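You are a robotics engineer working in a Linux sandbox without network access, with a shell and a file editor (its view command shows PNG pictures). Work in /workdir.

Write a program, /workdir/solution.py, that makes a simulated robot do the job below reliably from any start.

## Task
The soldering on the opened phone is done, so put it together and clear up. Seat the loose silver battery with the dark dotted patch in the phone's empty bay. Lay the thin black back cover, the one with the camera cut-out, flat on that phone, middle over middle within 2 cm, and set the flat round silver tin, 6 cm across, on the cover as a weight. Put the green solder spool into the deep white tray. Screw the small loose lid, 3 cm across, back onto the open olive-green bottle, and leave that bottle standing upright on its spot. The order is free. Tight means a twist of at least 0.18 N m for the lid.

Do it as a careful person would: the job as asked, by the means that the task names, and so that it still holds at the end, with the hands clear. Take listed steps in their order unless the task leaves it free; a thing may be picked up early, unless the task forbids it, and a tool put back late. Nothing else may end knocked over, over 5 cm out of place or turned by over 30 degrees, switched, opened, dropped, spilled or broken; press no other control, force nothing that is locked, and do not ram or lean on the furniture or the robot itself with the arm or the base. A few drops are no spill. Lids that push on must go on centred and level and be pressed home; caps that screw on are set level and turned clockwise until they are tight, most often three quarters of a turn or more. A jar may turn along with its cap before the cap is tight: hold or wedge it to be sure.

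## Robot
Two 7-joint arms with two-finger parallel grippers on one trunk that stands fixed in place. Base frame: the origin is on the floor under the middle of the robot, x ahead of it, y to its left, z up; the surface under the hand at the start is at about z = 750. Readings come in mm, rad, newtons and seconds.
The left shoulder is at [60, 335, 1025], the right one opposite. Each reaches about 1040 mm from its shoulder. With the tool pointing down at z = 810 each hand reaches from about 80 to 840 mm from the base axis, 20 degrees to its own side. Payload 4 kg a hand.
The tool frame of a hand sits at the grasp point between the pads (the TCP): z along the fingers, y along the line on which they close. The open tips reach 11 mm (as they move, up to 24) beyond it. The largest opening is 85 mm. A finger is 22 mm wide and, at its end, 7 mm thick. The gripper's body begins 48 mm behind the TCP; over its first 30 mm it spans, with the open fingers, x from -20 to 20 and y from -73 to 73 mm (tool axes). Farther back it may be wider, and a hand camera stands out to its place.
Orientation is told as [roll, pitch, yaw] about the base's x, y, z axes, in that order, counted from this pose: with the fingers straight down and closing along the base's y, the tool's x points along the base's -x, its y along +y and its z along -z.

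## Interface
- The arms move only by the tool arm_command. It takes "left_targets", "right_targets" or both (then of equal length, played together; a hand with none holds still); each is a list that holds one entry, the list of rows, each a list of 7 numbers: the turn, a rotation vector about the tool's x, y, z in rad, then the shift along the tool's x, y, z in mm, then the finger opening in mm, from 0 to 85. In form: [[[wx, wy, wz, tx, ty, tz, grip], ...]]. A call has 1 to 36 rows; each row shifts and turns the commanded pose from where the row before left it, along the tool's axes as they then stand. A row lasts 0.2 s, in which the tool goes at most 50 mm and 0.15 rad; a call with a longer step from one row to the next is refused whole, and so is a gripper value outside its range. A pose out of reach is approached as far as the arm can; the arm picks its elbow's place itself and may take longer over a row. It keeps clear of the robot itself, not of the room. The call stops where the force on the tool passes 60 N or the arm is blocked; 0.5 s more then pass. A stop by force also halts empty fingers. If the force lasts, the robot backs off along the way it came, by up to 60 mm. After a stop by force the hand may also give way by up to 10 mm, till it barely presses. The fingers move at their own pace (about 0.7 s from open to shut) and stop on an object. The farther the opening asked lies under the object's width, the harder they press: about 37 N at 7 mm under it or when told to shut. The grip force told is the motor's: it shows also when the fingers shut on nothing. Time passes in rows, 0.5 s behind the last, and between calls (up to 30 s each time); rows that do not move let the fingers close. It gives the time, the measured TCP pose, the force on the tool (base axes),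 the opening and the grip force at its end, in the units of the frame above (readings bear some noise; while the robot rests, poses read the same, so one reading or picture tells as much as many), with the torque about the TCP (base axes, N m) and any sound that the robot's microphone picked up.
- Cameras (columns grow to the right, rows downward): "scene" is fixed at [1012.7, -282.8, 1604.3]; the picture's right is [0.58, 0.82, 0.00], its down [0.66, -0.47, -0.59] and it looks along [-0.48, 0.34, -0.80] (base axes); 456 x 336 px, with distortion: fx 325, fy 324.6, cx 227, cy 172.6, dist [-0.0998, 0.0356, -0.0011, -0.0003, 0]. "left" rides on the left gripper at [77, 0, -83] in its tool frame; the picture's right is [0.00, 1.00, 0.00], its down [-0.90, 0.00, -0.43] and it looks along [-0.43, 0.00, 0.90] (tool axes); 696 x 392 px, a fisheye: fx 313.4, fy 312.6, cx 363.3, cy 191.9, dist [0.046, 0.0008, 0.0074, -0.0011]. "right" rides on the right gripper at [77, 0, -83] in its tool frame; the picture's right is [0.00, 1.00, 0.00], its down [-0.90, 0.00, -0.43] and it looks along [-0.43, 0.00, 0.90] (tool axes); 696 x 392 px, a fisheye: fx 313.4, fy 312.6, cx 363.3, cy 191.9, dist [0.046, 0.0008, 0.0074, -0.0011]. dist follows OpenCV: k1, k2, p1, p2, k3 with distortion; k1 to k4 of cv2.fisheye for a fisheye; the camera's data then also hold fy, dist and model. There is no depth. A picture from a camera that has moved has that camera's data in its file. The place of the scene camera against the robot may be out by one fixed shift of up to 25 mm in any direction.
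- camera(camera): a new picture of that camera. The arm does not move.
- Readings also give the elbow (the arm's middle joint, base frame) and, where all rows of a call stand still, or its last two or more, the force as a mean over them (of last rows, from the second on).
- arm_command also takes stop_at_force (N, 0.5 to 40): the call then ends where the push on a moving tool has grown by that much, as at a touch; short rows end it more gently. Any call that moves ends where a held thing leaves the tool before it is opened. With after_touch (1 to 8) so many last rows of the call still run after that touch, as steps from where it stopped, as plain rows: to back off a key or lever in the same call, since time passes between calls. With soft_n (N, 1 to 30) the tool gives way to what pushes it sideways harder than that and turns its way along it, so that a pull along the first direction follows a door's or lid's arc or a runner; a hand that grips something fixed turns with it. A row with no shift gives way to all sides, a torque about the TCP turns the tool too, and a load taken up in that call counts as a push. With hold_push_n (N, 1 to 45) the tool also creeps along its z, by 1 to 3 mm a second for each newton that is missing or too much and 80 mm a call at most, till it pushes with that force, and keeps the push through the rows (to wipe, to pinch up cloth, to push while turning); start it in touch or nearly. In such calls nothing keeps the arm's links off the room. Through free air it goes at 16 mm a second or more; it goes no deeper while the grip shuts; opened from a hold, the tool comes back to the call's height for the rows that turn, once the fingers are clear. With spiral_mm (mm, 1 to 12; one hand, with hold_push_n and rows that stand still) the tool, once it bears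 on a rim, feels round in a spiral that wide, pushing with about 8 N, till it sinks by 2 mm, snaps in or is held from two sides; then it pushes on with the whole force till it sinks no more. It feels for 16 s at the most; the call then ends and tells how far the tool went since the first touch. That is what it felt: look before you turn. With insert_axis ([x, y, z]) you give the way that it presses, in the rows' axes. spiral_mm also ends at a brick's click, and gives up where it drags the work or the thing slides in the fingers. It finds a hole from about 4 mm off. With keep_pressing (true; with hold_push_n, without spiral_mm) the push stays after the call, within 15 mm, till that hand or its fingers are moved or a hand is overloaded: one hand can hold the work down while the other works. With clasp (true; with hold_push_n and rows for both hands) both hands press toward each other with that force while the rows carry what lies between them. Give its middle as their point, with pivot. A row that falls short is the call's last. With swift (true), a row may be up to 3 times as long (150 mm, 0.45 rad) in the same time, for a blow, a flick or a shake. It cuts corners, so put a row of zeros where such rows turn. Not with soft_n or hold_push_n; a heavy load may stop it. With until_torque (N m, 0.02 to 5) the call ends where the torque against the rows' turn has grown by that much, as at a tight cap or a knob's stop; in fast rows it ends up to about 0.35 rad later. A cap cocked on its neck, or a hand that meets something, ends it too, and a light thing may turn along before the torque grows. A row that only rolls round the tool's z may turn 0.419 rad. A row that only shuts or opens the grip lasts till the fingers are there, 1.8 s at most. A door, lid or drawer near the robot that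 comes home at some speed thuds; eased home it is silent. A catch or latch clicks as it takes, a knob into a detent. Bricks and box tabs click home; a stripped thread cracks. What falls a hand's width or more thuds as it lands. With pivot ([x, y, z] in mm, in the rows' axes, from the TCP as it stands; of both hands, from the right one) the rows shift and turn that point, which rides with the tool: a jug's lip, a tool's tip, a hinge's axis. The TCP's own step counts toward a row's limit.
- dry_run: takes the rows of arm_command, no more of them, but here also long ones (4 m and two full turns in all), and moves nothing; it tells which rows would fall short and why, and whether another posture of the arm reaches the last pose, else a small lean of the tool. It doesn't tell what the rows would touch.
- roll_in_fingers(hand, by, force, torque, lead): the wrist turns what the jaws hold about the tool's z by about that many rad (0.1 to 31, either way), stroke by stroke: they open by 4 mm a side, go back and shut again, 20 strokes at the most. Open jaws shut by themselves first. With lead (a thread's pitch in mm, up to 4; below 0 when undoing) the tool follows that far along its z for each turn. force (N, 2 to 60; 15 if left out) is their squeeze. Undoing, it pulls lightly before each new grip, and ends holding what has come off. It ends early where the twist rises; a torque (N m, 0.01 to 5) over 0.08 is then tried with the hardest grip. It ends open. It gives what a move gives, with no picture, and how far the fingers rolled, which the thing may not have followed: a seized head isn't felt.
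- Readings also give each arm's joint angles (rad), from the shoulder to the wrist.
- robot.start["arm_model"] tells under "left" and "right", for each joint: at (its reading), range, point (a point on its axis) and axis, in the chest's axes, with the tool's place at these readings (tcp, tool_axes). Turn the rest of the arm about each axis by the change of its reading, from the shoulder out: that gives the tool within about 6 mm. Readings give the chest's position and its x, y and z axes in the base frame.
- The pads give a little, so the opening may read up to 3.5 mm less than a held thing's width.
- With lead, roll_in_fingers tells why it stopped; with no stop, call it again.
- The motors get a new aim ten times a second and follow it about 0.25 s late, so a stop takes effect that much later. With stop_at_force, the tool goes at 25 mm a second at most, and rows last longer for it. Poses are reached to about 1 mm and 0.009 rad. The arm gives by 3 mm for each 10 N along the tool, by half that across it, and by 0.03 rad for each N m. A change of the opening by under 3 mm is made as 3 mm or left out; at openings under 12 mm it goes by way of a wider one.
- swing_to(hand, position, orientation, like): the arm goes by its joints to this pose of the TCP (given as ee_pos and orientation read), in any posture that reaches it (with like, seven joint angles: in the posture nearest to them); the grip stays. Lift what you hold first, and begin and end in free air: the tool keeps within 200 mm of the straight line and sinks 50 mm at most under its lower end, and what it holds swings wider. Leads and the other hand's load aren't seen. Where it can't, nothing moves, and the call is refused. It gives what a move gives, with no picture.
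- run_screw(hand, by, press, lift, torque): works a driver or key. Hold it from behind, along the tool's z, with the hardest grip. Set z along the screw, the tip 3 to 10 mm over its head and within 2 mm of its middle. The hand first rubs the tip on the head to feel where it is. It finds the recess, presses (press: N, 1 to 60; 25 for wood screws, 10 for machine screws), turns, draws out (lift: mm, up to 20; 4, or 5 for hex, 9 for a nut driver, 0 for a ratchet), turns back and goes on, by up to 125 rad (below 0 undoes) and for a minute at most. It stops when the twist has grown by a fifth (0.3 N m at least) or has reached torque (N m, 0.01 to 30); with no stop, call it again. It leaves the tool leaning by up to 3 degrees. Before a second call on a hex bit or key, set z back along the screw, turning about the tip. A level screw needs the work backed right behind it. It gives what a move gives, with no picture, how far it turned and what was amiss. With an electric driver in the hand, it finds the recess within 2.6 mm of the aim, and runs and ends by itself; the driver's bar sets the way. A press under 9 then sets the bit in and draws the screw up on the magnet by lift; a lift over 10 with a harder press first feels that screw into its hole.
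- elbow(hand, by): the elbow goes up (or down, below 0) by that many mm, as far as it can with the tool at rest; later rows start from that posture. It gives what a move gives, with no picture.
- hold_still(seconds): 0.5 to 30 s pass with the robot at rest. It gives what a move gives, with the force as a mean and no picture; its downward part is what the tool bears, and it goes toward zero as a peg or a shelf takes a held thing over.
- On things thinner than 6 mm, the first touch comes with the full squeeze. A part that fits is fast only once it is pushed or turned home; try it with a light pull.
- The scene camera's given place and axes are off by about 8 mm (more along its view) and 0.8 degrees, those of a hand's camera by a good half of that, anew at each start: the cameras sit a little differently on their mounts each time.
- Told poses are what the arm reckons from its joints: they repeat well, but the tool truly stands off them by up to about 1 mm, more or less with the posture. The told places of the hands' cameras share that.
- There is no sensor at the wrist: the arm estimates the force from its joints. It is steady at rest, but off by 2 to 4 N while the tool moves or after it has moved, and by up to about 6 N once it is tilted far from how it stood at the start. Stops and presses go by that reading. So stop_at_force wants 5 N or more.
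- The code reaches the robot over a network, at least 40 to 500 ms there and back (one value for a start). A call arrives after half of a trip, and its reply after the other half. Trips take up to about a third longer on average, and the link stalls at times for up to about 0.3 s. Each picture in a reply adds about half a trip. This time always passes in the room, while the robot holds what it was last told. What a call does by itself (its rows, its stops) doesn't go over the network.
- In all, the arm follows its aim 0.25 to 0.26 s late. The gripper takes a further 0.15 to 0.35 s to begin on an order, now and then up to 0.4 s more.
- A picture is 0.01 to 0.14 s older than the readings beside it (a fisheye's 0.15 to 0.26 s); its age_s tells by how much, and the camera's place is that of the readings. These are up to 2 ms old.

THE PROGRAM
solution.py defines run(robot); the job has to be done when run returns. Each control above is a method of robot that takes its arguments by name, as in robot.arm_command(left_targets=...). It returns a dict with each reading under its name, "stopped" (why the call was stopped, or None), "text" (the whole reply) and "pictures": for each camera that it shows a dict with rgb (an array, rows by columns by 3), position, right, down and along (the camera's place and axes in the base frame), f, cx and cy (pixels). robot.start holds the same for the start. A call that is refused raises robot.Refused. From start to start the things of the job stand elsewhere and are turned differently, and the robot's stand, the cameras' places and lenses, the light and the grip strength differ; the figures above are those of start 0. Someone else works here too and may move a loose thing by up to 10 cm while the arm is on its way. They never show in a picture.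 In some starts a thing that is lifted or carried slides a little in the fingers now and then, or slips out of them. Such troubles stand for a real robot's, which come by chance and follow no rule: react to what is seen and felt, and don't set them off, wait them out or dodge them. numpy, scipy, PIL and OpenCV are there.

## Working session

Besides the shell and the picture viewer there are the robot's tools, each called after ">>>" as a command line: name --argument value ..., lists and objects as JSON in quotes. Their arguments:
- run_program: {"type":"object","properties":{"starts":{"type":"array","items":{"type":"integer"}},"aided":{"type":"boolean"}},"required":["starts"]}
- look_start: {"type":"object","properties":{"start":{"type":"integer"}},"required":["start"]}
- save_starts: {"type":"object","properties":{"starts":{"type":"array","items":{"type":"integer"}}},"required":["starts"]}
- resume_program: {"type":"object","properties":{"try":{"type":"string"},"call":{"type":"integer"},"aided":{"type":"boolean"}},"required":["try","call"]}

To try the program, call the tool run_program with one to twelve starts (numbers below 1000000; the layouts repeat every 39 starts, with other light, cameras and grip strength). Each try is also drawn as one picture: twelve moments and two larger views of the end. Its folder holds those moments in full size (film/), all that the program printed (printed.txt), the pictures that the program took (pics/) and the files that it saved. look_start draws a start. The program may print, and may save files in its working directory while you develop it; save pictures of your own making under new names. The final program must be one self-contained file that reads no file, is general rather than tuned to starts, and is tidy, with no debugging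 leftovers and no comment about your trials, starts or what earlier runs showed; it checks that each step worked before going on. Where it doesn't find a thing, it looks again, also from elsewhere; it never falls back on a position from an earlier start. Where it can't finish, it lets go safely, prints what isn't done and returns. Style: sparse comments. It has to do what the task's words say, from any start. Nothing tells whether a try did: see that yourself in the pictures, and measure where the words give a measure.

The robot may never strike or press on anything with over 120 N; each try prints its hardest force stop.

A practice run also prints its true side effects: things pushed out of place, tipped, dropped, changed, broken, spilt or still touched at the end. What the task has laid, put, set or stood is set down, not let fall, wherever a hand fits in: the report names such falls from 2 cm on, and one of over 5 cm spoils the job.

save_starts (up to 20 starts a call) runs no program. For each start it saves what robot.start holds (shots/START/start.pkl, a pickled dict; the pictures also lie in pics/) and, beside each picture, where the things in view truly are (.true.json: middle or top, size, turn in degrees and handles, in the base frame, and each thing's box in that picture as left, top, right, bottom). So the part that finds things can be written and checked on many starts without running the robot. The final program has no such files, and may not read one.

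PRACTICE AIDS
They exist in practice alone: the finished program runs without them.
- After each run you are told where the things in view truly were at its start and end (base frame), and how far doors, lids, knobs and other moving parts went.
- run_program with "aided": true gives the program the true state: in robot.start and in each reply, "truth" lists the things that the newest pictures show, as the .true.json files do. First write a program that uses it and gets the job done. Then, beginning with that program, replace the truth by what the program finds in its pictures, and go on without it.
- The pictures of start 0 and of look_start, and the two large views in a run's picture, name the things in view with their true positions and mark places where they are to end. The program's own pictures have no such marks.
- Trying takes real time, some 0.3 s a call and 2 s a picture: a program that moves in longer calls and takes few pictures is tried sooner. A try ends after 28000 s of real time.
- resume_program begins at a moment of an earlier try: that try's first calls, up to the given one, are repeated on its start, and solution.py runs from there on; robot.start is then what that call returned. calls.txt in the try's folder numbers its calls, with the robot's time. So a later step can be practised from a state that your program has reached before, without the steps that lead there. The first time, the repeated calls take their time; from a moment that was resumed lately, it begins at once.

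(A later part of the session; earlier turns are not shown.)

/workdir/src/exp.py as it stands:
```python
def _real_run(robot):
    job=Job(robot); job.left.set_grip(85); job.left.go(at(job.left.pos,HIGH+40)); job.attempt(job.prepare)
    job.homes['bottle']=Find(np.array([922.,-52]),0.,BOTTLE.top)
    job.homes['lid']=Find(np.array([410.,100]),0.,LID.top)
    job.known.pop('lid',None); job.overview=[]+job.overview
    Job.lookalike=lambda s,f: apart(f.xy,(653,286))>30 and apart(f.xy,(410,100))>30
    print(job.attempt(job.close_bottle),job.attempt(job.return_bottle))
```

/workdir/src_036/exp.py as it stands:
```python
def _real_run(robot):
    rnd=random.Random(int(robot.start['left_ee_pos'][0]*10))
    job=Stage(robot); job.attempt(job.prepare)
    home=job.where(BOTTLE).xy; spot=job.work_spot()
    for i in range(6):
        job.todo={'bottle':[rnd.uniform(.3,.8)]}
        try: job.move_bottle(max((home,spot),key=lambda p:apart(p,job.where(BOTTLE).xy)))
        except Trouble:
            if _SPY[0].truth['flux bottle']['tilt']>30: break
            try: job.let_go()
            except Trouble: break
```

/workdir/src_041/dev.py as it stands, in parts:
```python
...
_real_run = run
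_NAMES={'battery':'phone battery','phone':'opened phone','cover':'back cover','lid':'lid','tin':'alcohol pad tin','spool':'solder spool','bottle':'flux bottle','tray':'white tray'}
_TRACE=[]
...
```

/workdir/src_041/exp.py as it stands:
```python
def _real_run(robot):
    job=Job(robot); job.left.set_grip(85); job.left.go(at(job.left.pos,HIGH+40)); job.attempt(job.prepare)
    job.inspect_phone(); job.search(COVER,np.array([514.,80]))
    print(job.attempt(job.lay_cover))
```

```bash
cd /workdir && cat src/a_head.py src/b_view.py src/d_arm.py
```

```text
import collections
import contextlib
import copy
import itertools

import cv2
import numpy as np
from scipy.ndimage import gaussian_filter1d, map_coordinates
from scipy.optimize import least_squares, minimize
from scipy.spatial.transform import Rotation

TABLE = 750.0
SHOULDER = {"left": np.array([60.0, 335.0, 1025.0]), "right": np.array([60.0, -335.0, 1025.0])}
WRIST = 309.5
CAMERA = np.array([77.0, 0.0, -83.0])
LEVEL = np.diag([-1.0, 1.0, -1.0])
UP = np.array([0.0, 0.0, 1.0])
STILL = [0.0] * 6
rad = np.radians


class Trouble(Exception):
    """A step did not go as planned."""


class Missing(Trouble):
    """A thing was not found anywhere."""


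def wrap(angle):
    return (angle + np.pi) % (2 * np.pi) - np.pi


def unit(angle):
    return np.array([np.cos(angle), np.sin(angle)])


def at(xy, z):
    return np.array([xy[0], xy[1], z], float)


def apart(a, b):
    return float(np.hypot(a[0] - b[0], a[1] - b[1]))


def bearing(point, hand="left"):
    return float(np.arctan2(point[1] - SHOULDER[hand][1], point[0] - SHOULDER[hand][0]))


def tipped(lean):
    """The turn by a rotation vector that lies level."""
    return Rotation.from_rotvec(at(lean, 0)).as_matrix()


def frame(heading, tilt, roll=0.0):
    """Tool axes whose camera side faces `heading` and whose fingers point that way by `tilt`."""
    x = at(unit(heading) * np.cos(tilt), np.sin(tilt))
    z = at(unit(heading) * np.sin(tilt), -np.cos(tilt))
    return tipped(unit(heading) * roll) @ np.column_stack([x, np.cross(z, x), z])


def tip_depth(gap, tilt=0.0):
    """How far the lowest corner of a finger lies under the TCP."""
    reach = np.interp(gap, [0, 15, 32, 50, 65, 75, 85], [24.1, 24.3, 23.5, 20.8, 17.7, 14.5, 11.0])
    return float(reach * np.cos(tilt) + 11 * np.sin(abs(tilt)))


class View:
    """A hand camera's picture; `mount` corrects its given pose (mrad, then mm, in its own axes)."""

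    def __init__(self, picture, gap, mount=(0.0,) * 6, white=(1.0, 1.0, 1.0)):
        self.picture, self.gap = picture, gap
        self.focal = np.array([picture["f"], picture["fy"]])
        self.middle = np.array([picture["cx"], picture["cy"]])
        given = np.array([picture["right"], picture["down"], picture["along"]], float).T
        turn, shift = Rotation.from_rotvec(np.array(mount[:3]) / 1000).as_matrix(), np.array(mount[3:])
        self.axes = given @ turn
        self.position = np.array(picture["position"], float) + given @ shift
        self.image = np.asarray(picture["rgb"], np.float32) / np.float32(white)
        self.soft = cv2.GaussianBlur(self.image, (0, 0), 0.7)
        self.clear = self.free_pixels(turn, shift)

    def bend(self, angle):
        k, square = self.picture["dist"], angle * angle
        return 1 + square * (k[0] + square * (k[1] + square * (k[2] + square * k[3])))

    def lens(self, local):
        off = np.hypot(local[..., 0], local[..., 1]) + 1e-9
        angle = np.minimum(np.arctan2(off, local[..., 2]), 1.4)
        return local[..., :2] * (angle * self.bend(angle) / off)[..., None] * self.focal + self.middle

    def pixels(self, points):
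        return self.lens((np.asarray(points, float) - self.position) @ self.axes)

    def rays(self, pixels):
        """Unit directions in the camera's own axes."""
        flat = (pixels - self.middle) / self.focal
        angle = bent = np.linalg.norm(flat, axis=-1) + 1e-9
        for _ in range(8):
            angle = bent / self.bend(angle)
        return np.concatenate([flat * (np.sin(angle) / bent)[..., None], np.cos(angle)[..., None]], -1)

    def free_pixels(self, turn, shift):
        """Pixels that show neither the fingers nor the dark edge of the lens."""
        clear = np.zeros(self.image.shape[:2], np.uint8)
        cv2.circle(clear, tuple(int(v) for v in self.middle), 335, 1, -1)
        clear[:3], clear[-3:] = 0, 0
        half, tip = self.gap / 2, tip_depth(self.gap)
        pad = [(half - 1.5, tip + 2), (half + 10, tip + 2), (half - 1.5, tip - 42), (half + 22, tip - 42)]
        link = [(half + 2, tip - 42), (half + 26, tip - 42), (10, -54), (72, -54)]
        to_camera = np.array([[0, 1, 0], [-0.903, 0, -0.43], [-0.43, 0, 0.903]])
        for side, (outline, depth) in itertools.product((-1, 1), ((pad, 14), (link, 21))):
            corners = np.array([(x, side * y, z) for y, z in outline for x in (-depth, depth)])
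            local = ((corners - CAMERA) @ to_camera.T - shift) @ turn
            cv2.fillConvexPoly(clear, cv2.convexHull(self.lens(local).astype(np.int32)), 0)
        return clear

    def levelled(self, thing):
        """This view in a world that is turned so that the leaning thing lies level."""
        view, back, centre = copy.copy(self), tipped(thing.lean).T, at(thing.xy, thing.z)
        view.position, view.axes = centre + back @ (self.position - centre), back @ self.axes
        return view

    def hide(self, points):
        """Leave out the pixels that a held thing with these corners covers."""
        cv2.fillConvexPoly(self.clear, cv2.convexHull(self.pixels(points).astype(np.int32)), 0)

    def sample(self, points, blur=False):
        """Colours at a grid of points, and where these are in view."""
        uv = self.pixels(points).astype(np.float32)
        colours = cv2.remap(self.soft if blur else self.image, uv, None, cv2.INTER_LINEAR, borderMode=cv2.BORDER_REPLICATE)
        return colours, cv2.remap(self.clear, uv, None, cv2.INTER_NEAREST) > 0

    def shows(self, centre, radius):
        """The share of a level square that is in view."""
        return self.sample(grid(centre, (radius, radius), radius / 4, centre[2]))[1].mean()


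def grid(centre, half, step, z, yaw=0.0):
    """Level grid of points; rows run along `yaw`, columns to the left of it."""
    along, across = (np.arange(-round(h / step), round(h / step) + 1) * step for h in half)
    xy = np.asarray(centre[:2]) + along[:, None, None] * unit(yaw) + across[None, :, None] * unit(yaw + np.pi / 2)
    return np.dstack([xy, np.full(xy.shape[:2], z)])


def calibrate(views):
    """The mount error under which the rays to matched features meet best."""
    sift, features = cv2.SIFT_create(1500, contrastThreshold=0.02), []
    points = grid((600, 60), (330, 400), 1.0, TABLE + 6)
    for view in views:
        colours, seen = view.sample(points)
        grey = colours.mean(axis=2)
        grey = np.clip(grey * 200 / np.percentile(grey[seen], 90), 0, 255).astype(np.uint8)
        near = seen & (np.linalg.norm(points - view.position, axis=2) < 460)
        keys, marks = sift.detectAndCompute(grey, cv2.erode(near.astype(np.uint8), np.ones((15, 15))))
        if len(keys) > 10:
            places = points[0, 0] + np.array([(k.pt[1] - 0.25, k.pt[0] - 0.25, 0) for k in keys])
            features.append((view, places, marks, view.rays(view.pixels(places))))
    pairs = []
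    for a, b in itertools.combinations(features, 2):
        good = [(m.queryIdx, m.trainIdx) for m, n in cv2.BFMatcher().knnMatch(a[2], b[2], k=2)
                if m.distance < 0.75 * n.distance and apart(a[1][m.queryIdx], b[1][m.trainIdx]) < 35]
        if len(good) >= 8:
            first, second = np.array(good).T
            pairs.append((a[0], a[3][first], b[0], b[3][second]))

    def misses(mount):
        turn, out = Rotation.from_rotvec(mount[:3] / 1000).as_matrix(), [mount / [8, 8, 8, 4, 4, 4]]
        for a, rays_a, b, rays_b in pairs:
            rays_a, rays_b = rays_a @ (a.axes @ turn).T, rays_b @ (b.axes @ turn).T
            base = b.position - a.position + (b.axes - a.axes) @ mount[3:]
            scale = np.sqrt((np.cross(base, rays_a) ** 2).sum(1) + (np.cross(base, rays_b) ** 2).sum(1))
            out.append(np.cross(rays_a, rays_b) @ base / scale * a.focal[0] / 0.4)
        return np.concatenate(out)

    mount = least_squares(misses, np.zeros(6), loss="soft_l1").x
    return least_squares(misses, mount, loss="cauchy").x


class Arm:
    """One arm, moved by TCP position and the angles heading, tilt and roll."""

    def __init__(self, robot, hand, readings):
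        self.robot, self.hand, self.readings = robot, hand, readings
        self.grip = min(85.0, self.gap)
        self.aim, self.axes = self.measured()

    def read(self, name):
        return self.readings[f"{self.hand}_{name}"]

    def measured(self):
        return self.pos, Rotation.from_euler("xyz", self.read("orientation")).as_matrix() @ LEVEL

    @property
    def pos(self):
        return np.array(self.read("ee_pos"), float)

    @property
    def gap(self):
        return float(self.read("finger_gap"))

    @property
    def tilt(self):
        return float(np.arctan2(self.axes[2, 0], -self.axes[2, 2]))

    @property
    def heading(self):
        """Counted on the branch that the last joint is on, so that no turn crosses its stop."""
        spin = self.read("joint angles")[6] * (1 if self.hand == "right" else -1)
        rough = bearing(self.pos, self.hand) + spin
        return rough + wrap(np.arctan2(self.axes[0, 1], -self.axes[1, 1]) - rough)

    @property
    def twisted(self):
        """Whether the elbow has swung far out or the wrist has flipped."""
        joints = self.read("joint angles")
        return abs(joints[2]) > 1.6 or abs(joints[4]) > 1.8

    def spans(self, width):
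        """Whether the fingers stand as on a thing of that width."""
        return -2.5 < self.gap - width < 3.5

    def call(self, control, **arguments):
        """Rows count from the commanded pose, which gives way to the measured one after a stop or a miss."""
        self.readings.update(getattr(self.robot, control)(**arguments))
        pos, axes = self.measured()
        if self.readings["stopped"] or np.linalg.norm(pos - self.aim) > 4 or np.abs(axes - self.axes).max() > 0.025:
            self.aim, self.axes = pos, axes
        return self.readings["stopped"]

    def send(self, rows, **options):
        for first in range(0, len(rows), 36):
            part = [[float(v) for v in row] + [float(self.grip)] for row in rows[first:first + 36]]
            for row in part:
                self.aim = self.aim + self.axes @ row[3:6]
                self.axes = self.axes @ Rotation.from_rotvec(row[:3]).as_matrix()
            stopped = self.call("arm_command", **{f"{self.hand}_targets": [part]}, **options)
            if stopped:
                return stopped
        return None

    def poses(self, points, step, heading=None, tilt=None, roll=0.0):
        """Positions and angles through `points`, the turn spread evenly over the whole way."""
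        way = np.array([self.aim, *points], float)
        start, ahead = np.array([self.heading, self.tilt, -np.arcsin(self.axes[2, 1])]), bearing(way[-1], self.hand)
        heading = start[0] if heading is None else ahead + wrap(heading - ahead)
        turn = [heading, start[1] if tilt is None else tilt, roll] - start
        legs = np.linalg.norm(np.diff(way, axis=0), axis=1) + 1e-6
        marks = np.r_[0, np.cumsum(legs)] / legs.sum()
        for leg, begin, end in zip(legs, marks, marks[1:]):
            count = int(np.ceil(max(leg / step, np.linalg.norm(turn) * (end - begin) / 0.125)))
            for share in np.linspace(begin, end, count + 1)[1:]:
                yield np.array([np.interp(share, marks, column) for column in way.T]), start + turn * share

    def rows(self, points, step, *goal):
        rows, here, axes = [], self.aim, self.axes
        for there, angles in self.poses(points, step, *goal):
            turned = frame(*angles)
            rows.append([*Rotation.from_matrix(axes.T @ turned).as_rotvec(), *(axes.T @ (there - here))])
            here, axes = there, turned
        return rows

    def go(self, *points, angles=(), grip=None, step=45.0, pause=False, **options):
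        if grip is not None:
            self.grip = grip
        stopped = self.send(self.rows(points, step, *angles) + [STILL] * (2 if pause else 0), **options)
        if stopped or np.linalg.norm(self.pos - points[-1]) > 25:
            raise Trouble(f"the {self.hand} arm did not get there ({stopped or 'out of reach'})")

    def swing(self, point, heading, tilt, roll=0.0, like=None):
        """Go there by the joints, ending with the elbow straight above the arm."""
        side, ahead = 1 if self.hand == "right" else -1, bearing(point, self.hand)
        spin = wrap(heading - ahead)
        like = like or [side * ahead, 0.5, 0.0, 1.7, 0.0, 1.04 - tilt * np.cos(spin), side * spin]
        turn = Rotation.from_matrix(frame(heading, tilt, roll) @ LEVEL).as_euler("xyz")
        stopped = self.call("swing_to", hand=self.hand, position=[float(v) for v in point],
                            orientation=[float(v) for v in turn], like=[float(v) for v in like])
        if stopped:
            raise Trouble(f"the {self.hand} arm did not get there ({stopped})")

    def set_grip(self, grip):
        self.grip = grip
        self.send([STILL])

    def touch(self, xy, level, angles=()):
        """Sink gently to a touch that is expected with the TCP at `level`; gives the height of the touch."""
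        first = None
        for _ in range(3):
            rows = self.rows([at(xy, min(level + 5, self.pos[2]))], 4.0, *angles)
            rows += [[0, 0, 0, *(self.axes.T @ UP * -1.5)]] * 13
            if not self.send(rows, stop_at_force=6):
                level = self.pos[2] - 6
                continue
            if self.pos[2] < level + 3 or (first and abs(self.pos[2] - first) < 2):
                return self.pos[2]
            first = self.pos[2]
            self.go(self.pos + 4 * UP, angles=angles)
        raise Trouble("no firm touch was felt")
```

```bash
cd /workdir && cat src/c_find.py
```

```text
def line(start, end):
    """Edge elements: u, v and the direction of the normal."""
    count = max(2, round(apart(start, end) / 2.5))
    normal = np.arctan2(end[1] - start[1], end[0] - start[0]) + np.pi / 2
    return np.column_stack([np.linspace(start, end, count), np.full(count, normal)])


def box(back, front, right, left, corner=2.0):
    return np.vstack([line((back + corner, v), (front - corner, v)) for v in (right, left)]
                     + [line((u, right + corner), (u, left - corner)) for u in (back, front)])


def ring(radius, u=0.0, v=0.0, count=40):
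    angles = np.linspace(0, 2 * np.pi, count, endpoint=False)
    return np.column_stack([u + radius * np.cos(angles), v + radius * np.sin(angles), angles])


def patch(back, front, right, left):
    return np.array(list(itertools.product(np.linspace(back, front, 9), np.linspace(right, left, 9))))


def band(inner, outer):
    return np.vstack([ring(radius, count=20)[:, :2] for radius in np.linspace(inner, outer, 4)])


def light(colours):
    return np.median(colours.mean(axis=1))


def tint(colours):
    return np.median(np.ptp(colours, axis=1) / (colours.max(axis=1) + 0.05))


def mottle(colours):
    return np.subtract(*np.percentile(colours.mean(axis=1), [90, 10])) / (light(colours) + 0.1)


def ramp(value, bad, good):
    return float(np.clip((value - bad) / (good - bad), 0, 1))


def like_battery(look):
    body, dots = look(patch(6, 38, -25, 25)), look(patch(-34, -6, -22, 21))
    return [ramp(light(body), 0.25, 0.42), ramp(tint(body), 0.3, 0.18), ramp(light(dots) / light(body), 0.97, 0.8)]


def like_phone(look):
    bay, board = look(patch(8, 55, -25, 25)), look(patch(-72, -32, -30, 30))
    plate, beside = look(patch(67, 74, -26, -14)), look(patch(66, 76, 14, 30))
    return [ramp(tint(bay), 0.35, 0.2), ramp(tint(board), 0.45, 0.3), ramp(mottle(board), 0.12, 0.3),
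            ramp(light(plate) / light(beside), 0.95, 1.15)]


def like_cover(look):
    body = look(patch(-25, 55, -30, 30))
    label = look(patch(64, 70, -22, 20))
    return [ramp(light(body), 0.62, 0.45), ramp(tint(body), 0.35, 0.22), ramp(light(label) / light(body), 0.95, 1.12)]


def like_lid(look):
    top, rim, around = look(band(2, 10)), look(band(11.5, 13.5)), look(band(20, 24))
    change = np.median(np.linalg.norm(around - np.median(top, axis=0), axis=1))
    return [ramp(tint(top), 0.3, 0.18), ramp(tint(rim), 0.3, 0.2), ramp(mottle(top), 1.1, 0.75),
            ramp(light(rim) / light(top), 0.6, 0.78), ramp(light(top), 0.2, 0.3), ramp(change, 0.05, 0.15)]


def like_tin(look):
    top = look(band(3, 22))
    return [ramp(light(top), 0.35, 0.55), ramp(tint(top), 0.2, 0.12), ramp(mottle(top), 0.35, 0.2)]


def like_spool(look):
    hub, top, rim = look(band(1, 5)), look(band(12, 21)), look(band(23, 25))
    green = np.percentile((rim[:, 1] - np.maximum(rim[:, 0], rim[:, 2])) / (rim[:, 1] + 0.1), 75)
    return [ramp(light(hub) / light(top), 0.85, 0.6), ramp(green, 0.0, 0.05), ramp(tint(top), 0.55, 0.4)]


def olive(colours):
    red, green, blue = colours.T
    return np.mean((green > 1.3 * blue) & (green > 0.95 * red) & (green < 1.4 * red))


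def like_bottle(look):
    return [ramp(olive(look(band(19, 24), 30)), 0.1, 0.3), ramp(light(look(band(1, 8))), 0.4, 0.26)]


def like_capped(look):
    top = look(band(2, 12))
    return [ramp(olive(look(band(19, 24), 30)), 0.05, 0.2), ramp(light(top), 0.15, 0.25), ramp(olive(top), 0.4, 0.2)]


def like_fallen(look):
    return [ramp(olive(look(patch(-20, 35, -18, 18))), 0.2, 0.45), ramp(olive(look(patch(-20, 20, 32, 40))), 0.7, 0.4)]


def like_tray(look):
    floor = look(patch(-80, 80, -38, 38))
    bare = np.mean(floor.mean(axis=1) > 0.7 * light(floor))
    return [ramp(light(floor), 0.45, 0.62), ramp(tint(floor), 0.22, 0.13), ramp(bare, 0.55, 0.7)]


Shape = collections.namedtuple("Shape", "name top height radius period enough looks edges")
Find = collections.namedtuple("Find", "xy yaw z score lean", defaults=[1.0, np.zeros(2)])
BATTERY = Shape("battery", TABLE + 6, 4, 55, 2 * np.pi, 0.8, like_battery,
                np.vstack([box(-44.5, 44.5, -32.5, 32.5), box(-37.6, -2, -26.2, 24)]))
PHONE = Shape("phone", TABLE + 9, 7, 88, 2 * np.pi, 0.8, like_phone,
              np.vstack([box(-79.4, 79.3, -36, 36, 8), box(65, 76, -28.3, -11.6, 1), line((-72.6, -28), (-72.6, -12))]))
LENSES = np.array([[-55.0, -19.0]])
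COVER = Shape("cover", TABLE + 15.5, 2.5, 88, 2 * np.pi, 0.7, like_cover,
              np.vstack([box(-80.5, 80.5, -37, 37, 8), ring(14.5, *LENSES[0]), box(62, 72, -27, 23)]))
LID = Shape("lid", TABLE + 12.5, 10.5, 16, 0, 0.76, like_lid, ring(15.8))
TIN = Shape("tin", TABLE + 14, 14, 30, 0, 0.68, like_tin, np.vstack([ring(27), ring(30)]))
SPOOL = Shape("spool", TABLE + 28, 26, 25, 0, 0.65, like_spool, np.vstack([ring(7.5), ring(25)]))
BOTTLE = Shape("bottle", TABLE + 83, 83, 26, 0, 0.6, like_bottle, ring(13))
CAPPED = Shape("bottle", TABLE + 86.5, 86.5, 26, 0, 0.6, like_capped, ring(15.8))
FALLEN = Shape("fallen bottle", TABLE + 26, 26, 50, 2 * np.pi, 0.6, like_fallen,
               np.vstack([line((u, side * v), (next_u, side * next_v)) for side in (-1, 1) for u, v, next_u, next_v
                          in ((-35, 2, -35, 22), (-33, 27, 18, 27), (22, 25, 33, 16), (38, 13.5, 47, 13.5))]))
TRAY = Shape("tray", TABLE + 32, 32, 120, np.pi, 0.76, like_tray, box(-104, 104, -59, 59, 10))


def spread(local, xy, yaw):
    return np.asarray(xy[:2]) + local[:, :1] * unit(yaw) + local[:, 1:2] * unit(yaw + np.pi / 2)


def raised(xy, z):
    return np.concatenate([xy, np.full(xy.shape[:-1] + (1,), z)], -1)


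def merit(view, points):
    """Pixels a square millimetre: the weight of a view at these points."""
    away = view.position - points
    return view.focal[0] ** 2 * np.maximum(away[..., 2], 0) / np.linalg.norm(away, axis=-1) ** 3


def edge_field(views, points, step):
    """Edge strength and doubled edge direction on a grid, merged over the views."""
    total, weights = np.zeros(points.shape[:2] + (2,), np.float32), np.full(points.shape[:2], 1e-3, np.float32)
    for view in views:
        colours, seen = view.sample(points, blur=True)
        tone = cv2.GaussianBlur(np.sqrt(colours + 0.02), (0, 0), 0.6)
        du, dv = (cv2.Sobel(tone, -1, *order, scale=1 / (8 * step)) for order in ((0, 1), (1, 0)))
        uu, vv, uv = (du * du).sum(2), (dv * dv).sum(2), (du * dv).sum(2)
        weight = cv2.erode(seen.astype(np.uint8), np.ones((3, 3))) * merit(view, points) ** 2
        total += np.dstack([uu - vv, 2 * uv]) * (weight / (uu + vv + 0.01 ** 2))[..., None]
        weights += weight
    return total / weights[..., None], weights


def untidiness(views, radius):
    """A function of places on the far table: from 0 to 1, how much shows within `radius` of them."""
    points = grid((720, 100), (310, 310), 2, TABLE + 1)
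    field, weights = edge_field(views, points, 2)
    busy = np.where(weights > 0.01, np.linalg.norm(field, axis=2) ** 2, 1).astype(np.float32)
    disc = cv2.getStructuringElement(cv2.MORPH_ELLIPSE, (radius, radius)).astype(np.float32)
    busy = cv2.filter2D(busy, -1, disc / disc.sum())
    return lambda places: map_coordinates(busy, (places - points[0, 0])[:, :2].T / 2, order=1, cval=1.0)


def candidates(shape, views, centre, half, z, count):
    """Poses at which the shape's edges lie best on those in the pictures."""
    step = 1.5 if shape.radius < 40 else 2.0
    reach = int(np.linalg.norm(shape.edges[:, :2], axis=1).max() / step) + 2
    points = grid(centre, np.add(half, reach * step), step, z)
    field = cv2.GaussianBlur(edge_field(views, points, step)[0], (0, 0), 0.7)
    best = turns = 0
    for yaw in np.arange(0, shape.period or 0.01, 2.2 * step / shape.radius):
        rows, columns = (np.round(spread(shape.edges, (0, 0), yaw) / step).astype(int) + reach).T
        mask = np.zeros((2 * reach + 1, 2 * reach + 1, 2), np.float32)
        np.add.at(mask, (rows, columns), unit(2 * (shape.edges[:, 2] + yaw)).T)
        match = cv2.matchTemplate(field, mask, cv2.TM_CCORR)
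        best, turns = np.maximum(match, best), np.where(match > best, yaw, turns)
    peaks = np.argwhere(best >= cv2.dilate(best, np.ones((9, 9))))
    peaks = sorted(map(tuple, peaks), key=lambda peak: -best[peak])[:count]
    return [(points[row + reach, column + reach, :2], float(turns[row, column])) for row, column in peaks]


def fit(shape, views, xy, yaw, z, window=4.0):
    """Shift the shape a little onto the strongest edges next to it; a round one may swell, another turn."""
    offsets = np.arange(-window - 3, window + 3.01, 0.25)
    turn, swell = 1 / shape.radius if shape.period else 0, 0.0
    for span in (window, 1.0):
        places, normals = spread(shape.edges, xy, yaw), unit(shape.edges[:, 2] + yaw).T
        points = raised(places[:, None] + (offsets[:, None] + swell) * normals[:, None], z)
        votes = np.zeros(points.shape[:2])
        for view in views:
            colours, seen = view.sample(points, blur=True)
            tone = gaussian_filter1d(np.sqrt(colours + 0.02), 2, axis=1, order=1)
            slope = np.linalg.norm(tone, axis=2) * 4
            weight = seen.all(axis=1) * merit(view, points[:, 0]) ** 2
            votes += weight[:, None] * (slope / (slope.max(axis=1, keepdims=True) + 0.01)) ** 2
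        lever = places - xy
        third = turn * (lever[:, 0] * normals[:, 1] - lever[:, 1] * normals[:, 0]) if turn else np.full(len(lever), 0.3)
        effect, steps = np.column_stack([normals, third]), np.linspace(-span, span, 11)
        moves = np.array(sorted(itertools.product(steps, repeat=3), key=np.linalg.norm))
        index = np.clip((moves @ effect.T - offsets[0]) / 0.25, 0, len(offsets) - 1.001)
        low, each = index.astype(int), np.arange(len(places))
        move = moves[(votes[each, low] * (low + 1 - index) + votes[each, low + 1] * (index - low)).sum(1).argmax()]
        xy, yaw, swell = xy + move[:2], yaw + move[2] * turn, 0.0 if turn else 0.3 * move[2]
    return xy, wrap(yaw)


def rating(shape, views, xy, yaw, z):
    """From 0 to 1: how well edges and colours bear the shape out at this pose."""
    half = np.abs(shape.edges[:, :2]).max(axis=0) + 5
    field, weights = edge_field(views, grid(xy, half, 1.0, z, yaw), 1.0)
    support = []
    for offset in (-1, 0, 1):
        cells = tuple(np.round(shape.edges[:, :2] + offset * unit(shape.edges[:, 2]).T + np.round(half)).astype(int).T)
        support.append((field[cells] * unit(2 * shape.edges[:, 2]).T).sum(1))
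    shown = weights[cells] > 0.01
    if shown.mean() < 0.3:
        return 0.0
    verdicts = []
    for view in views:
        def look(local, drop=0.0):
            colours, seen = view.sample(raised(spread(local, xy, yaw), z - drop)[None])
            return colours[seen] if seen.mean() > 0.3 else np.full((1, 3), np.nan)
        marks = [mark for mark in shape.looks(look) if np.isfinite(mark)]
        if marks:
            verdicts.append((min(marks), merit(view, at(xy, z)) ** 2 + 1e-6))
    looks = np.average([v for v, _ in verdicts], weights=[w for _, w in verdicts]) if verdicts else 0.0
    return float(np.max(support, axis=0)[shown].mean() * ramp(shown.mean(), 0.0, 0.6) * looks)


def best_views(views, point, radius):
    return sorted(views, key=lambda view: -merit(view, point) * view.shows(point, radius))[:3]


def locate(shape, views, centre=(690, 60), half=(420, 400), z=None):
    """The level pose within a rectangle that the pictures bear out best."""
    z, finds = z or shape.top, []
    for xy, yaw in candidates(shape, views, centre, half, z, 12):
        useful = best_views(views, at(xy, z), shape.radius)
        xy, yaw = fit(shape, useful, xy, yaw, z)
        finds.append(Find(xy, yaw, z, rating(shape, useful, xy, yaw, z)))
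    return max(finds, key=lambda find: find.score)


def settle(shape, views, find):
    """Fit height and lean as well, for a thing that may have come to lie on others."""
    views, normals = best_views(views, at(find.xy, find.z), shape.radius), unit(shape.edges[:, 2]).T
    turn = 1 / shape.radius if shape.period else 0

    def moved(step):
        return Find(find.xy + step[:2], find.yaw + step[2] * turn, find.z + step[3], 0, step[4:] * turn)

    def dullness(step, widths):
        pose = moved(step)
        total = max(TABLE + shape.height - 2 - pose.z, 0.0)
        rings = [spread(shape.edges[:, :2] + width * normals, pose.xy, pose.yaw) for width in np.r_[widths, -widths]]
        for view in views:
            colours, seen = view.levelled(pose).sample(raised(np.array(rings), pose.z), blur=True)
            change = np.linalg.norm(np.subtract(*np.split(np.sqrt(colours + 0.02), 2)), axis=2)
            total -= np.mean(np.where(seen.all(axis=0), np.tanh(change / 0.2), 0.3))
        return total

    step = np.zeros(6)
    for widths, size in (((1, 2, 3), 5), ((0.6, 1.2, 2), 3), ((0.5, 1), 1.5)):
        start = step + size * np.vstack([np.zeros(6), np.eye(6)])
        step = minimize(dullness, step, (np.array(widths),), "Nelder-Mead",
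                        options={"initial_simplex": start, "xatol": 0.1, "fatol": 1e-3}).x
    step[4:] *= np.linalg.norm(step[4:]) * turn > 0.04
    pose = moved(step)
    return pose._replace(score=rating(shape, [view.levelled(pose) for view in views], *pose[:3]))
```

```bash
cd /workdir && sed -i "s/_NAMES={'battery'/_NAMES={'fallen bottle':'flux bottle','battery'/" src/dev.py && sh mk.sh && cat src/exp.py >> solution.py && ls; cat tr.sh pv.py
```

```text
1341 ../final.py
bg.py
cal1.py
ds.py
e1.py
e2.py
e3.py
e4.py
e5.py
e6.py
e7.py
e8.py
fin.py
final.py
j.py
lib.py
m1.py
mk.sh
odd.py
pics
pv.py
q0.npy
runs
shots
sl.py
slide.py
solution.py
src
src_021
src_026
src_028
src_031
src_036
src_041
start0
t1.py
t10.py
t11.py
t12.py
t13.py
t14.py
t15.py
t16.py
t17.py
t18.py
t19.py
t2.py
t3.py
t4.py
t5.py
t9.py
tab.py
tab.txt
top.py
tr.sh
v
xcore.py
# usage: tr.sh RUN from-step [to-step]
awk -v a="===== $2" -v b="===== $3" 'index($0,a)==1{f=1} length(b)>6&&index($0,b)==1{f=0} f{print}' runs/$1/trace.txt | grep -v "go<fly\|draw_back\|pic \[\|LOC [a-z]* [26]\|LOC phone\|go<pick\|go<touch\|go<probe\|set_grip<let_go\|set_grip<pick" | awk '/SET/{c++; if(c%3!=1) next} {print}' | sed 's/ q  stopped in row [0-9]* (left hand): the force on the tool.*/ T/; s/ q  *$//; s/the left arm did not get there//; s/(left hand)//' | cut -c1-130
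import sys,pickle
from ds import *
def run_views(d):
    L=pickle.load(open(f'runs/{d}/log.pkl','rb')); m,w=pickle.load(open(f'runs/{d}/cal.pkl','rb')); rd={}; out={}
    for i,(n,k,r) in enumerate(L):
        rd={**rd,**{a:b for a,b in r.items() if a.startswith(('left_','right_'))}}
        if n=='camera' and k['camera']=='left':
            v=View(r['pictures']['left'],rd['left_finger_gap'],m,w); v.rd=rd; v.truth=r.get('truth',[]); out[i]=v
    return out
if __name__=='__main__':
    ims=[]
    for a in sys.argv[1:]:
        d,ids=a.split(':'); V=run_views(d)
        for i in ids.split(','): ims.append(u8(V[int(i)].image*200))
    sheet(ims,2,'v/a.png')
```

>>> resume_program --try "042_start133" --call 239 --aided true

```text
start 133: the program ran to its end; ended at 1275 s after 503 calls; force stops 0; side effects: none; picture: runs/046_start133/film.png
truly, at the start (base frame, mm): phone battery middle [613.0, 217.0, 754.0], turned -116.0 degrees; phone battery bay top [424.0, -55.0, 755.0], turned -90.0 degrees; back cover middle [550.0, 53.0, 765.0], turned -85.0 degrees; opened phone middle [424.0, -37.0, 756.0], turned -90.0 degrees; alcohol pad tin middle [788.0, -17.0, 757.0], turned -129.0 degrees; solder spool middle [510.0, 191.0, 765.0], turned 145.0 degrees; white tray top [729.0, -183.0, 753.0], turned -90.0 degrees; flux bottle middle [923.0, -51.0, 791.0], turned -167.0 degrees; lamp head middle [471.0, -280.0, 1115.0], turned to -0.0 degrees (shut 0.0, open 50.0); gooseneck lamp middle [511.0, -331.0, 947.0], turned -90.0 degrees; precision screwdriver middle [459.0, -183.0, 762.0], turned 15.0 degrees; tweezers middle [470.0, -178.0, 755.0], turned -130.0 degrees; tweezers leg middle [478.0, -175.0, 755.0], turned to -0.0 degrees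 (shut 0.0, open 4.0); opening pick middle [501.0, -104.0, 753.0], turned -123.0 degrees; crumpled tissue middle [554.0, -122.0, 763.0]; silicone repair mat middle [507.0, -77.0, 753.0], turned -90.0 degrees
truly, at the end (base frame, mm): phone battery bay top [424.0, -56.0, 755.0], turned -90.0 degrees; back cover middle [424.0, -37.0, 762.0], turned -90.0 degrees; opened phone middle [424.0, -37.0, 756.0], turned -90.0 degrees; alcohol pad tin middle [422.0, -38.0, 770.0], turned -129.0 degrees; solder spool middle [727.0, -183.0, 767.0], turned -169.0 degrees; white tray top [729.0, -183.0, 753.0], turned -90.0 degrees; flux bottle middle [925.0, -53.0, 791.0], turned 133.0 degrees; lid middle [925.0, -53.0, 831.0], turned 55.0 degrees; small plastic cup middle [1000.0, 0.0, 770.0], turned -90.0 degrees; big plastic cup middle [1000.0, -100.0, 785.0], turned -90.0 degrees; eject pin middle [900.0, -181.0, 753.0], turned -90.0 degrees; lid middle [1000.0, 100.0, 860.0], turned -90.0 degrees; alcohol bottle middle [1000.0, 100.0, 806.0], turned -90.0 degrees; white tray middle [729.0, -183.0, 766.0], turned -90.0 degrees; cleaning sponge middle [800.0, 200.0, 761.0]; desolder wick reel middle [640.0, 42.0, 766.0], turned -88.0 degrees
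truly, parts that move: lamp head turns from 0 (shut) to 50 (open) degrees: -0 at the start, -0 to -0 on the way, -0 at the end; tweezers leg turns from 0 (shut) to 4 (open) degrees: -0 at the start, -0 to -0 on the way, -0 at the end; holder jaw slides from 0 (shut) to 35 (open) mm: -0 at the start, -0 to -0 on the way, -0 at the end; secondary mouse button turns from 0 (shut) to 2 (open) degrees: -0 at the start, -0 to -0 on the way, -0 at the end; mouse wheel turns from 0 (shut) to 360 (open) degrees: -0 at the start, -0 to -0 on the way, -0 at the end; primary mouse button turns from 0 (shut) to 2 (open) degrees: -0 at the start, -0 to -0 on the way, -0 at the end; heating plate switch slides from 0 (shut) to 8 (open) mm: -0 at the start, -0 to -0 on the way, -0 at the end; heat dial turns from 0 (shut) to 180 (open) degrees: 0 at the start, 0 to 0 on the way, 0 at the end
close_bottle: the bottle has fallen over
close_bottle: the fallen bottle could not be made out from close by
return_bottle: the left arm did not get there (stopped in row 3 (left hand): the held thing left the tool; the commanded pose is now the measured one)
True True
t 1275.2
```

```bash
cd /workdir && cat runs/046_start133/trace.txt | grep -v "go<fly\|draw_back\|go<touch" | cut -c1-170 | sed -n 1,200p
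```

```text
1 t384 l set_grip<_real_run [591.1, 81.9, 925.5] F [1.0, 0.4, -0.9] g 85.2 q    
2 t385 l go<_real_run [590.9, 81.7, 934.9] F [1.2, 0.0, -3.3] g 85.2 q    
===== prepare
3 t386 r go<prepare<_real_run [730.0, -129.7, 1259.7] F [-0.3, -0.1, 0.5] g 30.0 q    
4 t387 r swing<park_right<prepare [729.5, -190.3, 1239.8] F [0.8, -0.7, 0.6] g 30.0 q [0.1, 0.2, -0.1, 1.5, 0.0, 0.3, 0.0]   
5 t396 l swing<prepare<_real_run [534.0, 240.1, 999.3] F [-0.3, -0.1, -0.9] g 85.2 q [0.0, 0.6, -0.1, 1.2, -0.2, 1.5, 2.4]   
7   pic ['survey', 'prepare']
10   pic ['survey', 'prepare']
13   pic ['survey', 'prepare']
16   pic ['survey', 'prepare']
19   pic ['survey', 'prepare']
22   pic ['survey', 'prepare']
     LOC bottle 6 0.00 [1043.8  126.1] 0.0 z833.0  err [337.8  96.1] 0.0 ztrue [741.0, 810.0] tilt 90 LOW
     LOC tray 6 0.84 [ 724.8 -182.4] 90.0 z782.0  err [-4.2  0.6] 180.0 ztrue None tilt None 
     LOC spool 6 0.96 [ 725.8 -183. ] 0.0 z778.0  err [-1.2  0. ] 0.0 ztrue [754.0, 780.0] tilt 0 
     LOC phone 6 0.35 [424.  -36.8] -90.2 z759.0  err [0.  0.2] -0.2 ztrue [752.0, 760.0] tilt 0 LOW
     LOC battery 6 0.75 [ 992.4 -241.6] 89.4 z756.0   LOW
     LOC cover 6 0.71 [424.4 -35.2] -90.3 z765.5  err [0.4 1.8] -0.3 ztrue [760.0, 764.0] tilt 0 LOW
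     LOC tin 6 0.94 [418.5 -36.9] 0.0 z764.0  err [-3.5  1.1] 0.0 ztrue [762.0, 777.0] tilt 0 
     LOC lid 6 0.87 [651.5 285.2] 0.0 z762.5  err [-1.5 -0.8] 0.0 ztrue [750.0, 765.0] tilt 6 
     LOC lid 6 0.87 [651.5 285.2] 0.0 z762.5  err [-1.5 -0.8] 0.0 ztrue [750.0, 765.0] tilt 6 
===== close_bottle
25   pic ['survey', 'search']
28   pic ['survey', 'search']
31   pic ['survey', 'search']
34   pic ['survey', 'search']
37   pic ['survey', 'search']
40   pic ['survey', 'search']
     LOC bottle 6 0.00 [643.5 -48.9] 0.0 z833.0  err [-62.5 -78.9] 0.0 ztrue [741.0, 810.0] tilt 90 LOW
     LOC bottle 6 0.00 [1033.7   79.2] 0.0 z836.5  err [327.7  49.2] 0.0 ztrue [741.0, 810.0] tilt 90 LOW
     LOC fallen bottle 6 0.63 [711.2  33.8] -166.3 z776.0  err [5.2 3.8] -89.3 ztrue [741.0, 810.0] tilt 90 LOW
!!!!! let_go the bottle has fallen over
41 t456 l set_grip<let_go<let_go [535.3, 86.3, 933.8] F [0.4, -0.1, -1.4] g 85.2 q    
44   pic ['look_round', 'work_spot']
47   pic ['look_round', 'work_spot']
50   pic ['visit', 'stand_bottle_up']
     LOC fallen bottle 1 0.42 [695.8  28.6] -172.8 z776.0  err [-10.2  -1.4] -95.8 ztrue [741.0, 810.0] tilt 90 LOW
54 t486 l swing<fly<look_round [636.3, -28.6, 965.7] F [1.1, -0.5, -1.3] g 85.2 q [0.9, 0.8, 0.4, 1.1, -0.1, 1.1, -0.6]   
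56   pic ['look_round', 'search']
59   pic ['look_round', 'search']
     LOC fallen bottle 2 0.59 [709.6  33.6] -166.3 z776.0  err [3.6 3.6] -89.3 ztrue [741.0, 810.0] tilt 90 LOW
62   pic ['survey', 'search']
65   pic ['survey', 'search']
68   pic ['survey', 'search']
71   pic ['survey', 'search']
74   pic ['survey', 'search']
77   pic ['survey', 'search']
     LOC fallen bottle 6 0.64 [711.2  34. ] -166.6 z776.0  err [5.2 4. ] -89.6 ztrue [741.0, 810.0] tilt 90 LOW
81 t532 l swing<fly<visit [655.5, 21.2, 935.1] F [0.8, -2.8, 0.1] g 85.2 q [1.3, 0.9, 0.8, 1.6, 0.6, 0.4, 1.5]   
83   pic ['visit', 'stand_bottle_up']
     LOC fallen bottle 1 0.46 [700.6  29. ] -172.3 z776.0  err [-5.4 -1. ] -95.3 ztrue [741.0, 810.0] tilt 90 LOW
87 t545 l swing<fly<look_round [636.8, -28.3, 965.9] F [1.8, -0.3, -1.4] g 85.2 q [0.9, 0.8, 0.6, 1.1, -0.2, 1.1, -0.5]   
89   pic ['look_round', 'search']
92   pic ['look_round', 'search']
     LOC fallen bottle 2 0.00 [791.8 198. ] 91.4 z776.0  err [ 85.8 168. ] 168.4 ztrue [741.0, 810.0] tilt 90 LOW
95   pic ['survey', 'search']
98   pic ['survey', 'search']
101   pic ['survey', 'search']
104   pic ['survey', 'search']
107   pic ['survey', 'search']
110   pic ['survey', 'search']
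     LOC fallen bottle 6 0.00 [ 407.2 -260.8] -0.6 z776.0  err [-298.8 -290.8] 76.4 ztrue [741.0, 810.0] tilt 90 LOW
113   pic ['survey', 'search']
116   pic ['survey', 'search']
119   pic ['survey', 'search']
122   pic ['survey', 'search']
125   pic ['survey', 'search']
128   pic ['survey', 'search']
     LOC fallen bottle 6 0.72 [709.4  30.8] -167.5 z776.0  err [3.4 0.8] -90.5 ztrue [741.0, 810.0] tilt 90 
131   pic ['visit', 'stand_bottle_up']
     LOC fallen bottle 1 0.45 [698.8  29.4] -172.1 z776.0  err [-7.2 -0.6] -95.1 ztrue [741.0, 810.0] tilt 90 LOW
135 t623 l swing<fly<look_round [634.5, -30.7, 965.5] F [0.6, -1.6, -1.5] g 85.2 q [0.9, 0.8, 0.4, 1.1, -0.1, 1.1, -0.6]   
137   pic ['look_round', 'search']
140   pic ['look_round', 'search']
     LOC fallen bottle 2 0.00 [792.8 198.2] 88.7 z776.0  err [ 86.8 168.2] 165.7 ztrue [741.0, 810.0] tilt 90 LOW
143   pic ['survey', 'search']
146   pic ['survey', 'search']
149   pic ['survey', 'search']
152   pic ['survey', 'search']
155   pic ['survey', 'search']
158   pic ['survey', 'search']
     LOC fallen bottle 6 0.00 [ 407.2 -260.8] -0.4 z776.0  err [-298.8 -290.8] 76.6 ztrue [741.0, 810.0] tilt 90 LOW
161   pic ['survey', 'search']
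164   pic ['survey', 'search']
167   pic ['survey', 'search']
170   pic ['survey', 'search']
173   pic ['survey', 'search']
176   pic ['survey', 'search']
     LOC fallen bottle 6 0.72 [709.6  30.8] -167.7 z776.0  err [3.6 0.8] -90.7 ztrue [741.0, 810.0] tilt 90 
179   pic ['visit', 'stand_bottle_up']
     LOC fallen bottle 1 0.44 [697.4  29.6] -171.8 z776.0  err [-8.6 -0.4] -94.8 ztrue [741.0, 810.0] tilt 90 LOW
183 t704 l swing<fly<look_round [634.2, -31.0, 965.9] F [1.2, -1.1, -0.7] g 85.2 q [0.9, 0.8, 0.5, 1.1, -0.1, 1.1, -0.6]   
185   pic ['look_round', 'search']
188   pic ['look_round', 'search']
     LOC fallen bottle 2 0.00 [792.2 198.4] 90.5 z776.0  err [ 86.2 168.4] 167.5 ztrue [741.0, 810.0] tilt 90 LOW
191   pic ['survey', 'search']
194   pic ['survey', 'search']
197   pic ['survey', 'search']
200   pic ['survey', 'search']
203   pic ['survey', 'search']
206   pic ['survey', 'search']
     LOC fallen bottle 6 0.00 [ 407.6 -260.8] -0.6 z776.0  err [-298.4 -290.8] 76.4 ztrue [741.0, 810.0] tilt 90 LOW
209   pic ['survey', 'search']
212   pic ['survey', 'search']
215   pic ['survey', 'search']
218   pic ['survey', 'search']
221   pic ['survey', 'search']
224   pic ['survey', 'search']
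     LOC fallen bottle 6 0.74 [709.4  30.8] -167.7 z776.0  err [3.4 0.8] -90.7 ztrue [741.0, 810.0] tilt 90 
!!!!! let_go the fallen bottle could not be made out from close by
225 t765 l set_grip<let_go<let_go [502.4, 102.3, 933.8] F [0.4, 0.5, -1.7] g 85.2 q    
228   pic ['look_round', 'work_spot']
231   pic ['look_round', 'work_spot']
234   pic ['visit', 'stand_bottle_up']
     LOC fallen bottle 1 0.48 [702.2  29.4] -172.8 z776.0  err [-3.8 -0.6] -95.8 ztrue [741.0, 810.0] tilt 90 LOW
238 t794 l swing<fly<look_round [633.8, -30.9, 965.7] F [-0.5, -0.2, -0.9] g 85.2 q [0.8, 0.8, 0.4, 1.1, -0.1, 1.1, -0.6]   
240   pic ['look_round', 'search']
243   pic ['look_round', 'search']
     LOC fallen bottle 2 0.00 [793.6 198.2] 86.6 z776.0  err [ 87.6 168.2] 163.6 ztrue [741.0, 810.0] tilt 90 LOW
246   pic ['survey', 'search']
249   pic ['survey', 'search']
252   pic ['survey', 'search']
255   pic ['survey', 'search']
258   pic ['survey', 'search']
261   pic ['survey', 'search']
     LOC fallen bottle 6 0.00 [ 407.4 -260.6] -0.9 z776.0  err [-298.6 -290.6] 76.1 ztrue [741.0, 810.0] tilt 90 LOW
264   pic ['survey', 'search']
267   pic ['survey', 'search']
270   pic ['survey', 'search']
273   pic ['survey', 'search']
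276   pic ['survey', 'search']
279   pic ['survey', 'search']
     LOC fallen bottle 6 0.71 [709.2  30.4] -168.2 z776.0  err [3.2 0.4] -91.2 ztrue [741.0, 810.0] tilt 90 
282   pic ['visit', 'stand_bottle_up']
     LOC fallen bottle 1 0.48 [714.6  30. ] -173.2 z776.0  err [8.6 0. ] -96.2 ztrue [741.0, 810.0] tilt 90 LOW
286 t878 l swing<fly<look_round [633.9, -31.5, 965.7] F [0.9, 0.1, -1.0] g 85.2 q [0.9, 0.8, 0.4, 1.1, -0.1, 1.1, -0.6]   
288   pic ['look_round', 'search']
291   pic ['look_round', 'search']
     LOC fallen bottle 2 0.00 [792.6 197. ] 87.8 z776.0  err [ 86.6 167. ] 164.8 ztrue [741.0, 810.0] tilt 90 LOW
294   pic ['survey', 'search']
297   pic ['survey', 'search']
300   pic ['survey', 'search']
303   pic ['survey', 'search']
306   pic ['survey', 'search']
309   pic ['survey', 'search']
     LOC fallen bottle 6 0.00 [ 407.6 -260.6] -0.4 z776.0  err [-298.4 -290.6] 76.6 ztrue [741.0, 810.0] tilt 90 LOW
312   pic ['survey', 'search']
315   pic ['survey', 'search']
318   pic ['survey', 'search']
321   pic ['survey', 'search']
324   pic ['survey', 'search']
327   pic ['survey', 'search']
     LOC fallen bottle 6 0.75 [709.6  31. ] -167.5 z776.0  err [3.6 1. ] -90.5 ztrue [741.0, 810.0] tilt 90 
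330   pic ['visit', 'stand_bottle_up']
     LOC fallen bottle 1 0.45 [699.2  29.2] -172.3 z776.0  err [-6.8 -0.8] -95.3 ztrue [741.0, 810.0] tilt 90 LOW
334 t960 l swing<fly<look_round [634.5, -30.9, 966.4] F [0.5, -1.0, -1.9] g 85.2 q [0.9, 0.8, 0.5, 1.1, -0.1, 1.1, -0.6]   
336   pic ['look_round', 'search']
339   pic ['look_round', 'search']
     LOC fallen bottle 2 0.00 [802.  199.4] 96.5 z776.0  err [ 96.  169.4] 173.5 ztrue [741.0, 810.0] tilt 90 LOW
342   pic ['survey', 'search']
345   pic ['survey', 'search']
348   pic ['survey', 'search']
351   pic ['survey', 'search']
354   pic ['survey', 'search']
357   pic ['survey', 'search']
     LOC fallen bottle 6 0.00 [ 407.4 -260.6] -0.6 z776.0  err [-298.6 -290.6] 76.4 ztrue [741.0, 810.0] tilt 90 LOW
360   pic ['survey', 'search']
363   pic ['survey', 'search']
366   pic ['survey', 'search']
369   pic ['survey', 'search']
372   pic ['survey', 'search']
375   pic ['survey', 'search']
     LOC fallen bottle 6 0.72 [709.4  30.8] -167.9 z776.0  err [3.4 0.8] -90.9 ztrue [741.0, 810.0] tilt 90 
378   pic ['visit', 'stand_bottle_up']
     LOC fallen bottle 1 0.52 [708.2  30.8] -162.4 z776.0  err [2.2 0.8] -85.4 ztrue [741.0, 810.0] tilt 90 LOW
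379 t1036 l go<stand_bottle_up<close_bottle [709.4, 31.6, 779.7] F [-0.9, -0.8, -1.0] g 85.2 q    
380 t1038 l set_grip<stand_bottle_up<close_bottle [709.3, 31.9, 779.6] F [-0.9, -1.1, -0.9] g 51.6 q    
381 t1040 l go<carry<stand_bottle_up [709.8, 32.9, 822.3] F [-1.0, -2.4, -3.1] g 51.6 q    
382 t1046 l go<carry<stand_bottle_up [704.4, 223.2, 823.1] F [-0.1, -1.3, -3.3] g 50.0 q    
383 t1047 l go<set_down<stand_bottle_up [704.6, 223.1, 814.5] F [0.7, -1.0, -1.5] g 50.0 q    
384 t1050 l touch<set_down<stand_bottle_up [704.7, 222.8, 788.5] F [0.4, 0.3, 0.9] g 50.0 q  stopped in row 12 (left hand): the force on the tool changed by as muc  
386 t1053 l touch<set_down<stand_bottle_up [704.1, 222.6, 788.8] F [0.0, -1.7, 0.3] g 50.0 q  stopped in row 6 (left hand): the force on the tool changed by as much  
387 t1054 l set_grip<set_down<stand_bottle_up [703.1, 222.2, 789.1] F [0.8, -1.5, -0.4] g 59.6 q    
390   pic ['check_place', 'stand_bottle_up']
     LOC bottle 1 0.98 [702.2 221.4] 0.0 z836.8  err [-1.8 -0.6] 0.0 ztrue [750.0, 833.0] tilt 0 
394   pic ['visit', 'over_bottle']
     LOC bottle 1 0.91 [701.5 224.1] 0.0 z836.8  err [-2.5  2.1] 0.0 ztrue [750.0, 833.0] tilt 0 
397   pic ['survey', 'search']
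400   pic ['survey', 'search']
403   pic ['survey', 'search']
406   pic ['survey', 'search']
409   pic ['survey', 'search']
412   pic ['survey', 'search']
     LOC lid 6 0.93 [404.2  18.7] 0.0 z761.5  err [-248.8 -267.3] 0.0 ztrue [750.0, 765.0] tilt 6 
     LOC lid 6 0.93 [408.   16.7] 0.0 z769.5  err [-245.  -269.3] 0.0 ztrue [750.0, 765.0] tilt 6 
     LOC lid 6 0.91 [411.6  14.8] 0.0 z777.5  err [-241.4 -271.2] 0.0 ztrue [750.0, 765.0] tilt 6 
     SET lid 6 0.92 [402.9  19.3] 0.0 z758.5  err [-250.1 -266.7] 0.0 ztrue [750.0, 765.0] tilt 6 
     SET lid 6 0.92 [402.9  19.3] 0.0 z758.6  err [-250.1 -266.7] 0.0 ztrue [750.0, 765.0] tilt 6 
     SET lid 6 0.92 [402.9  19.4] 0.0 z758.5  err [-250.1 -266.6] 0.0 ztrue [750.0, 765.0] tilt 6 
     LOC lid 6 0.86 [652.5 285.6] 0.0 z761.5  err [-0.5 -0.4] 0.0 ztrue [750.0, 765.0] tilt 6 
```

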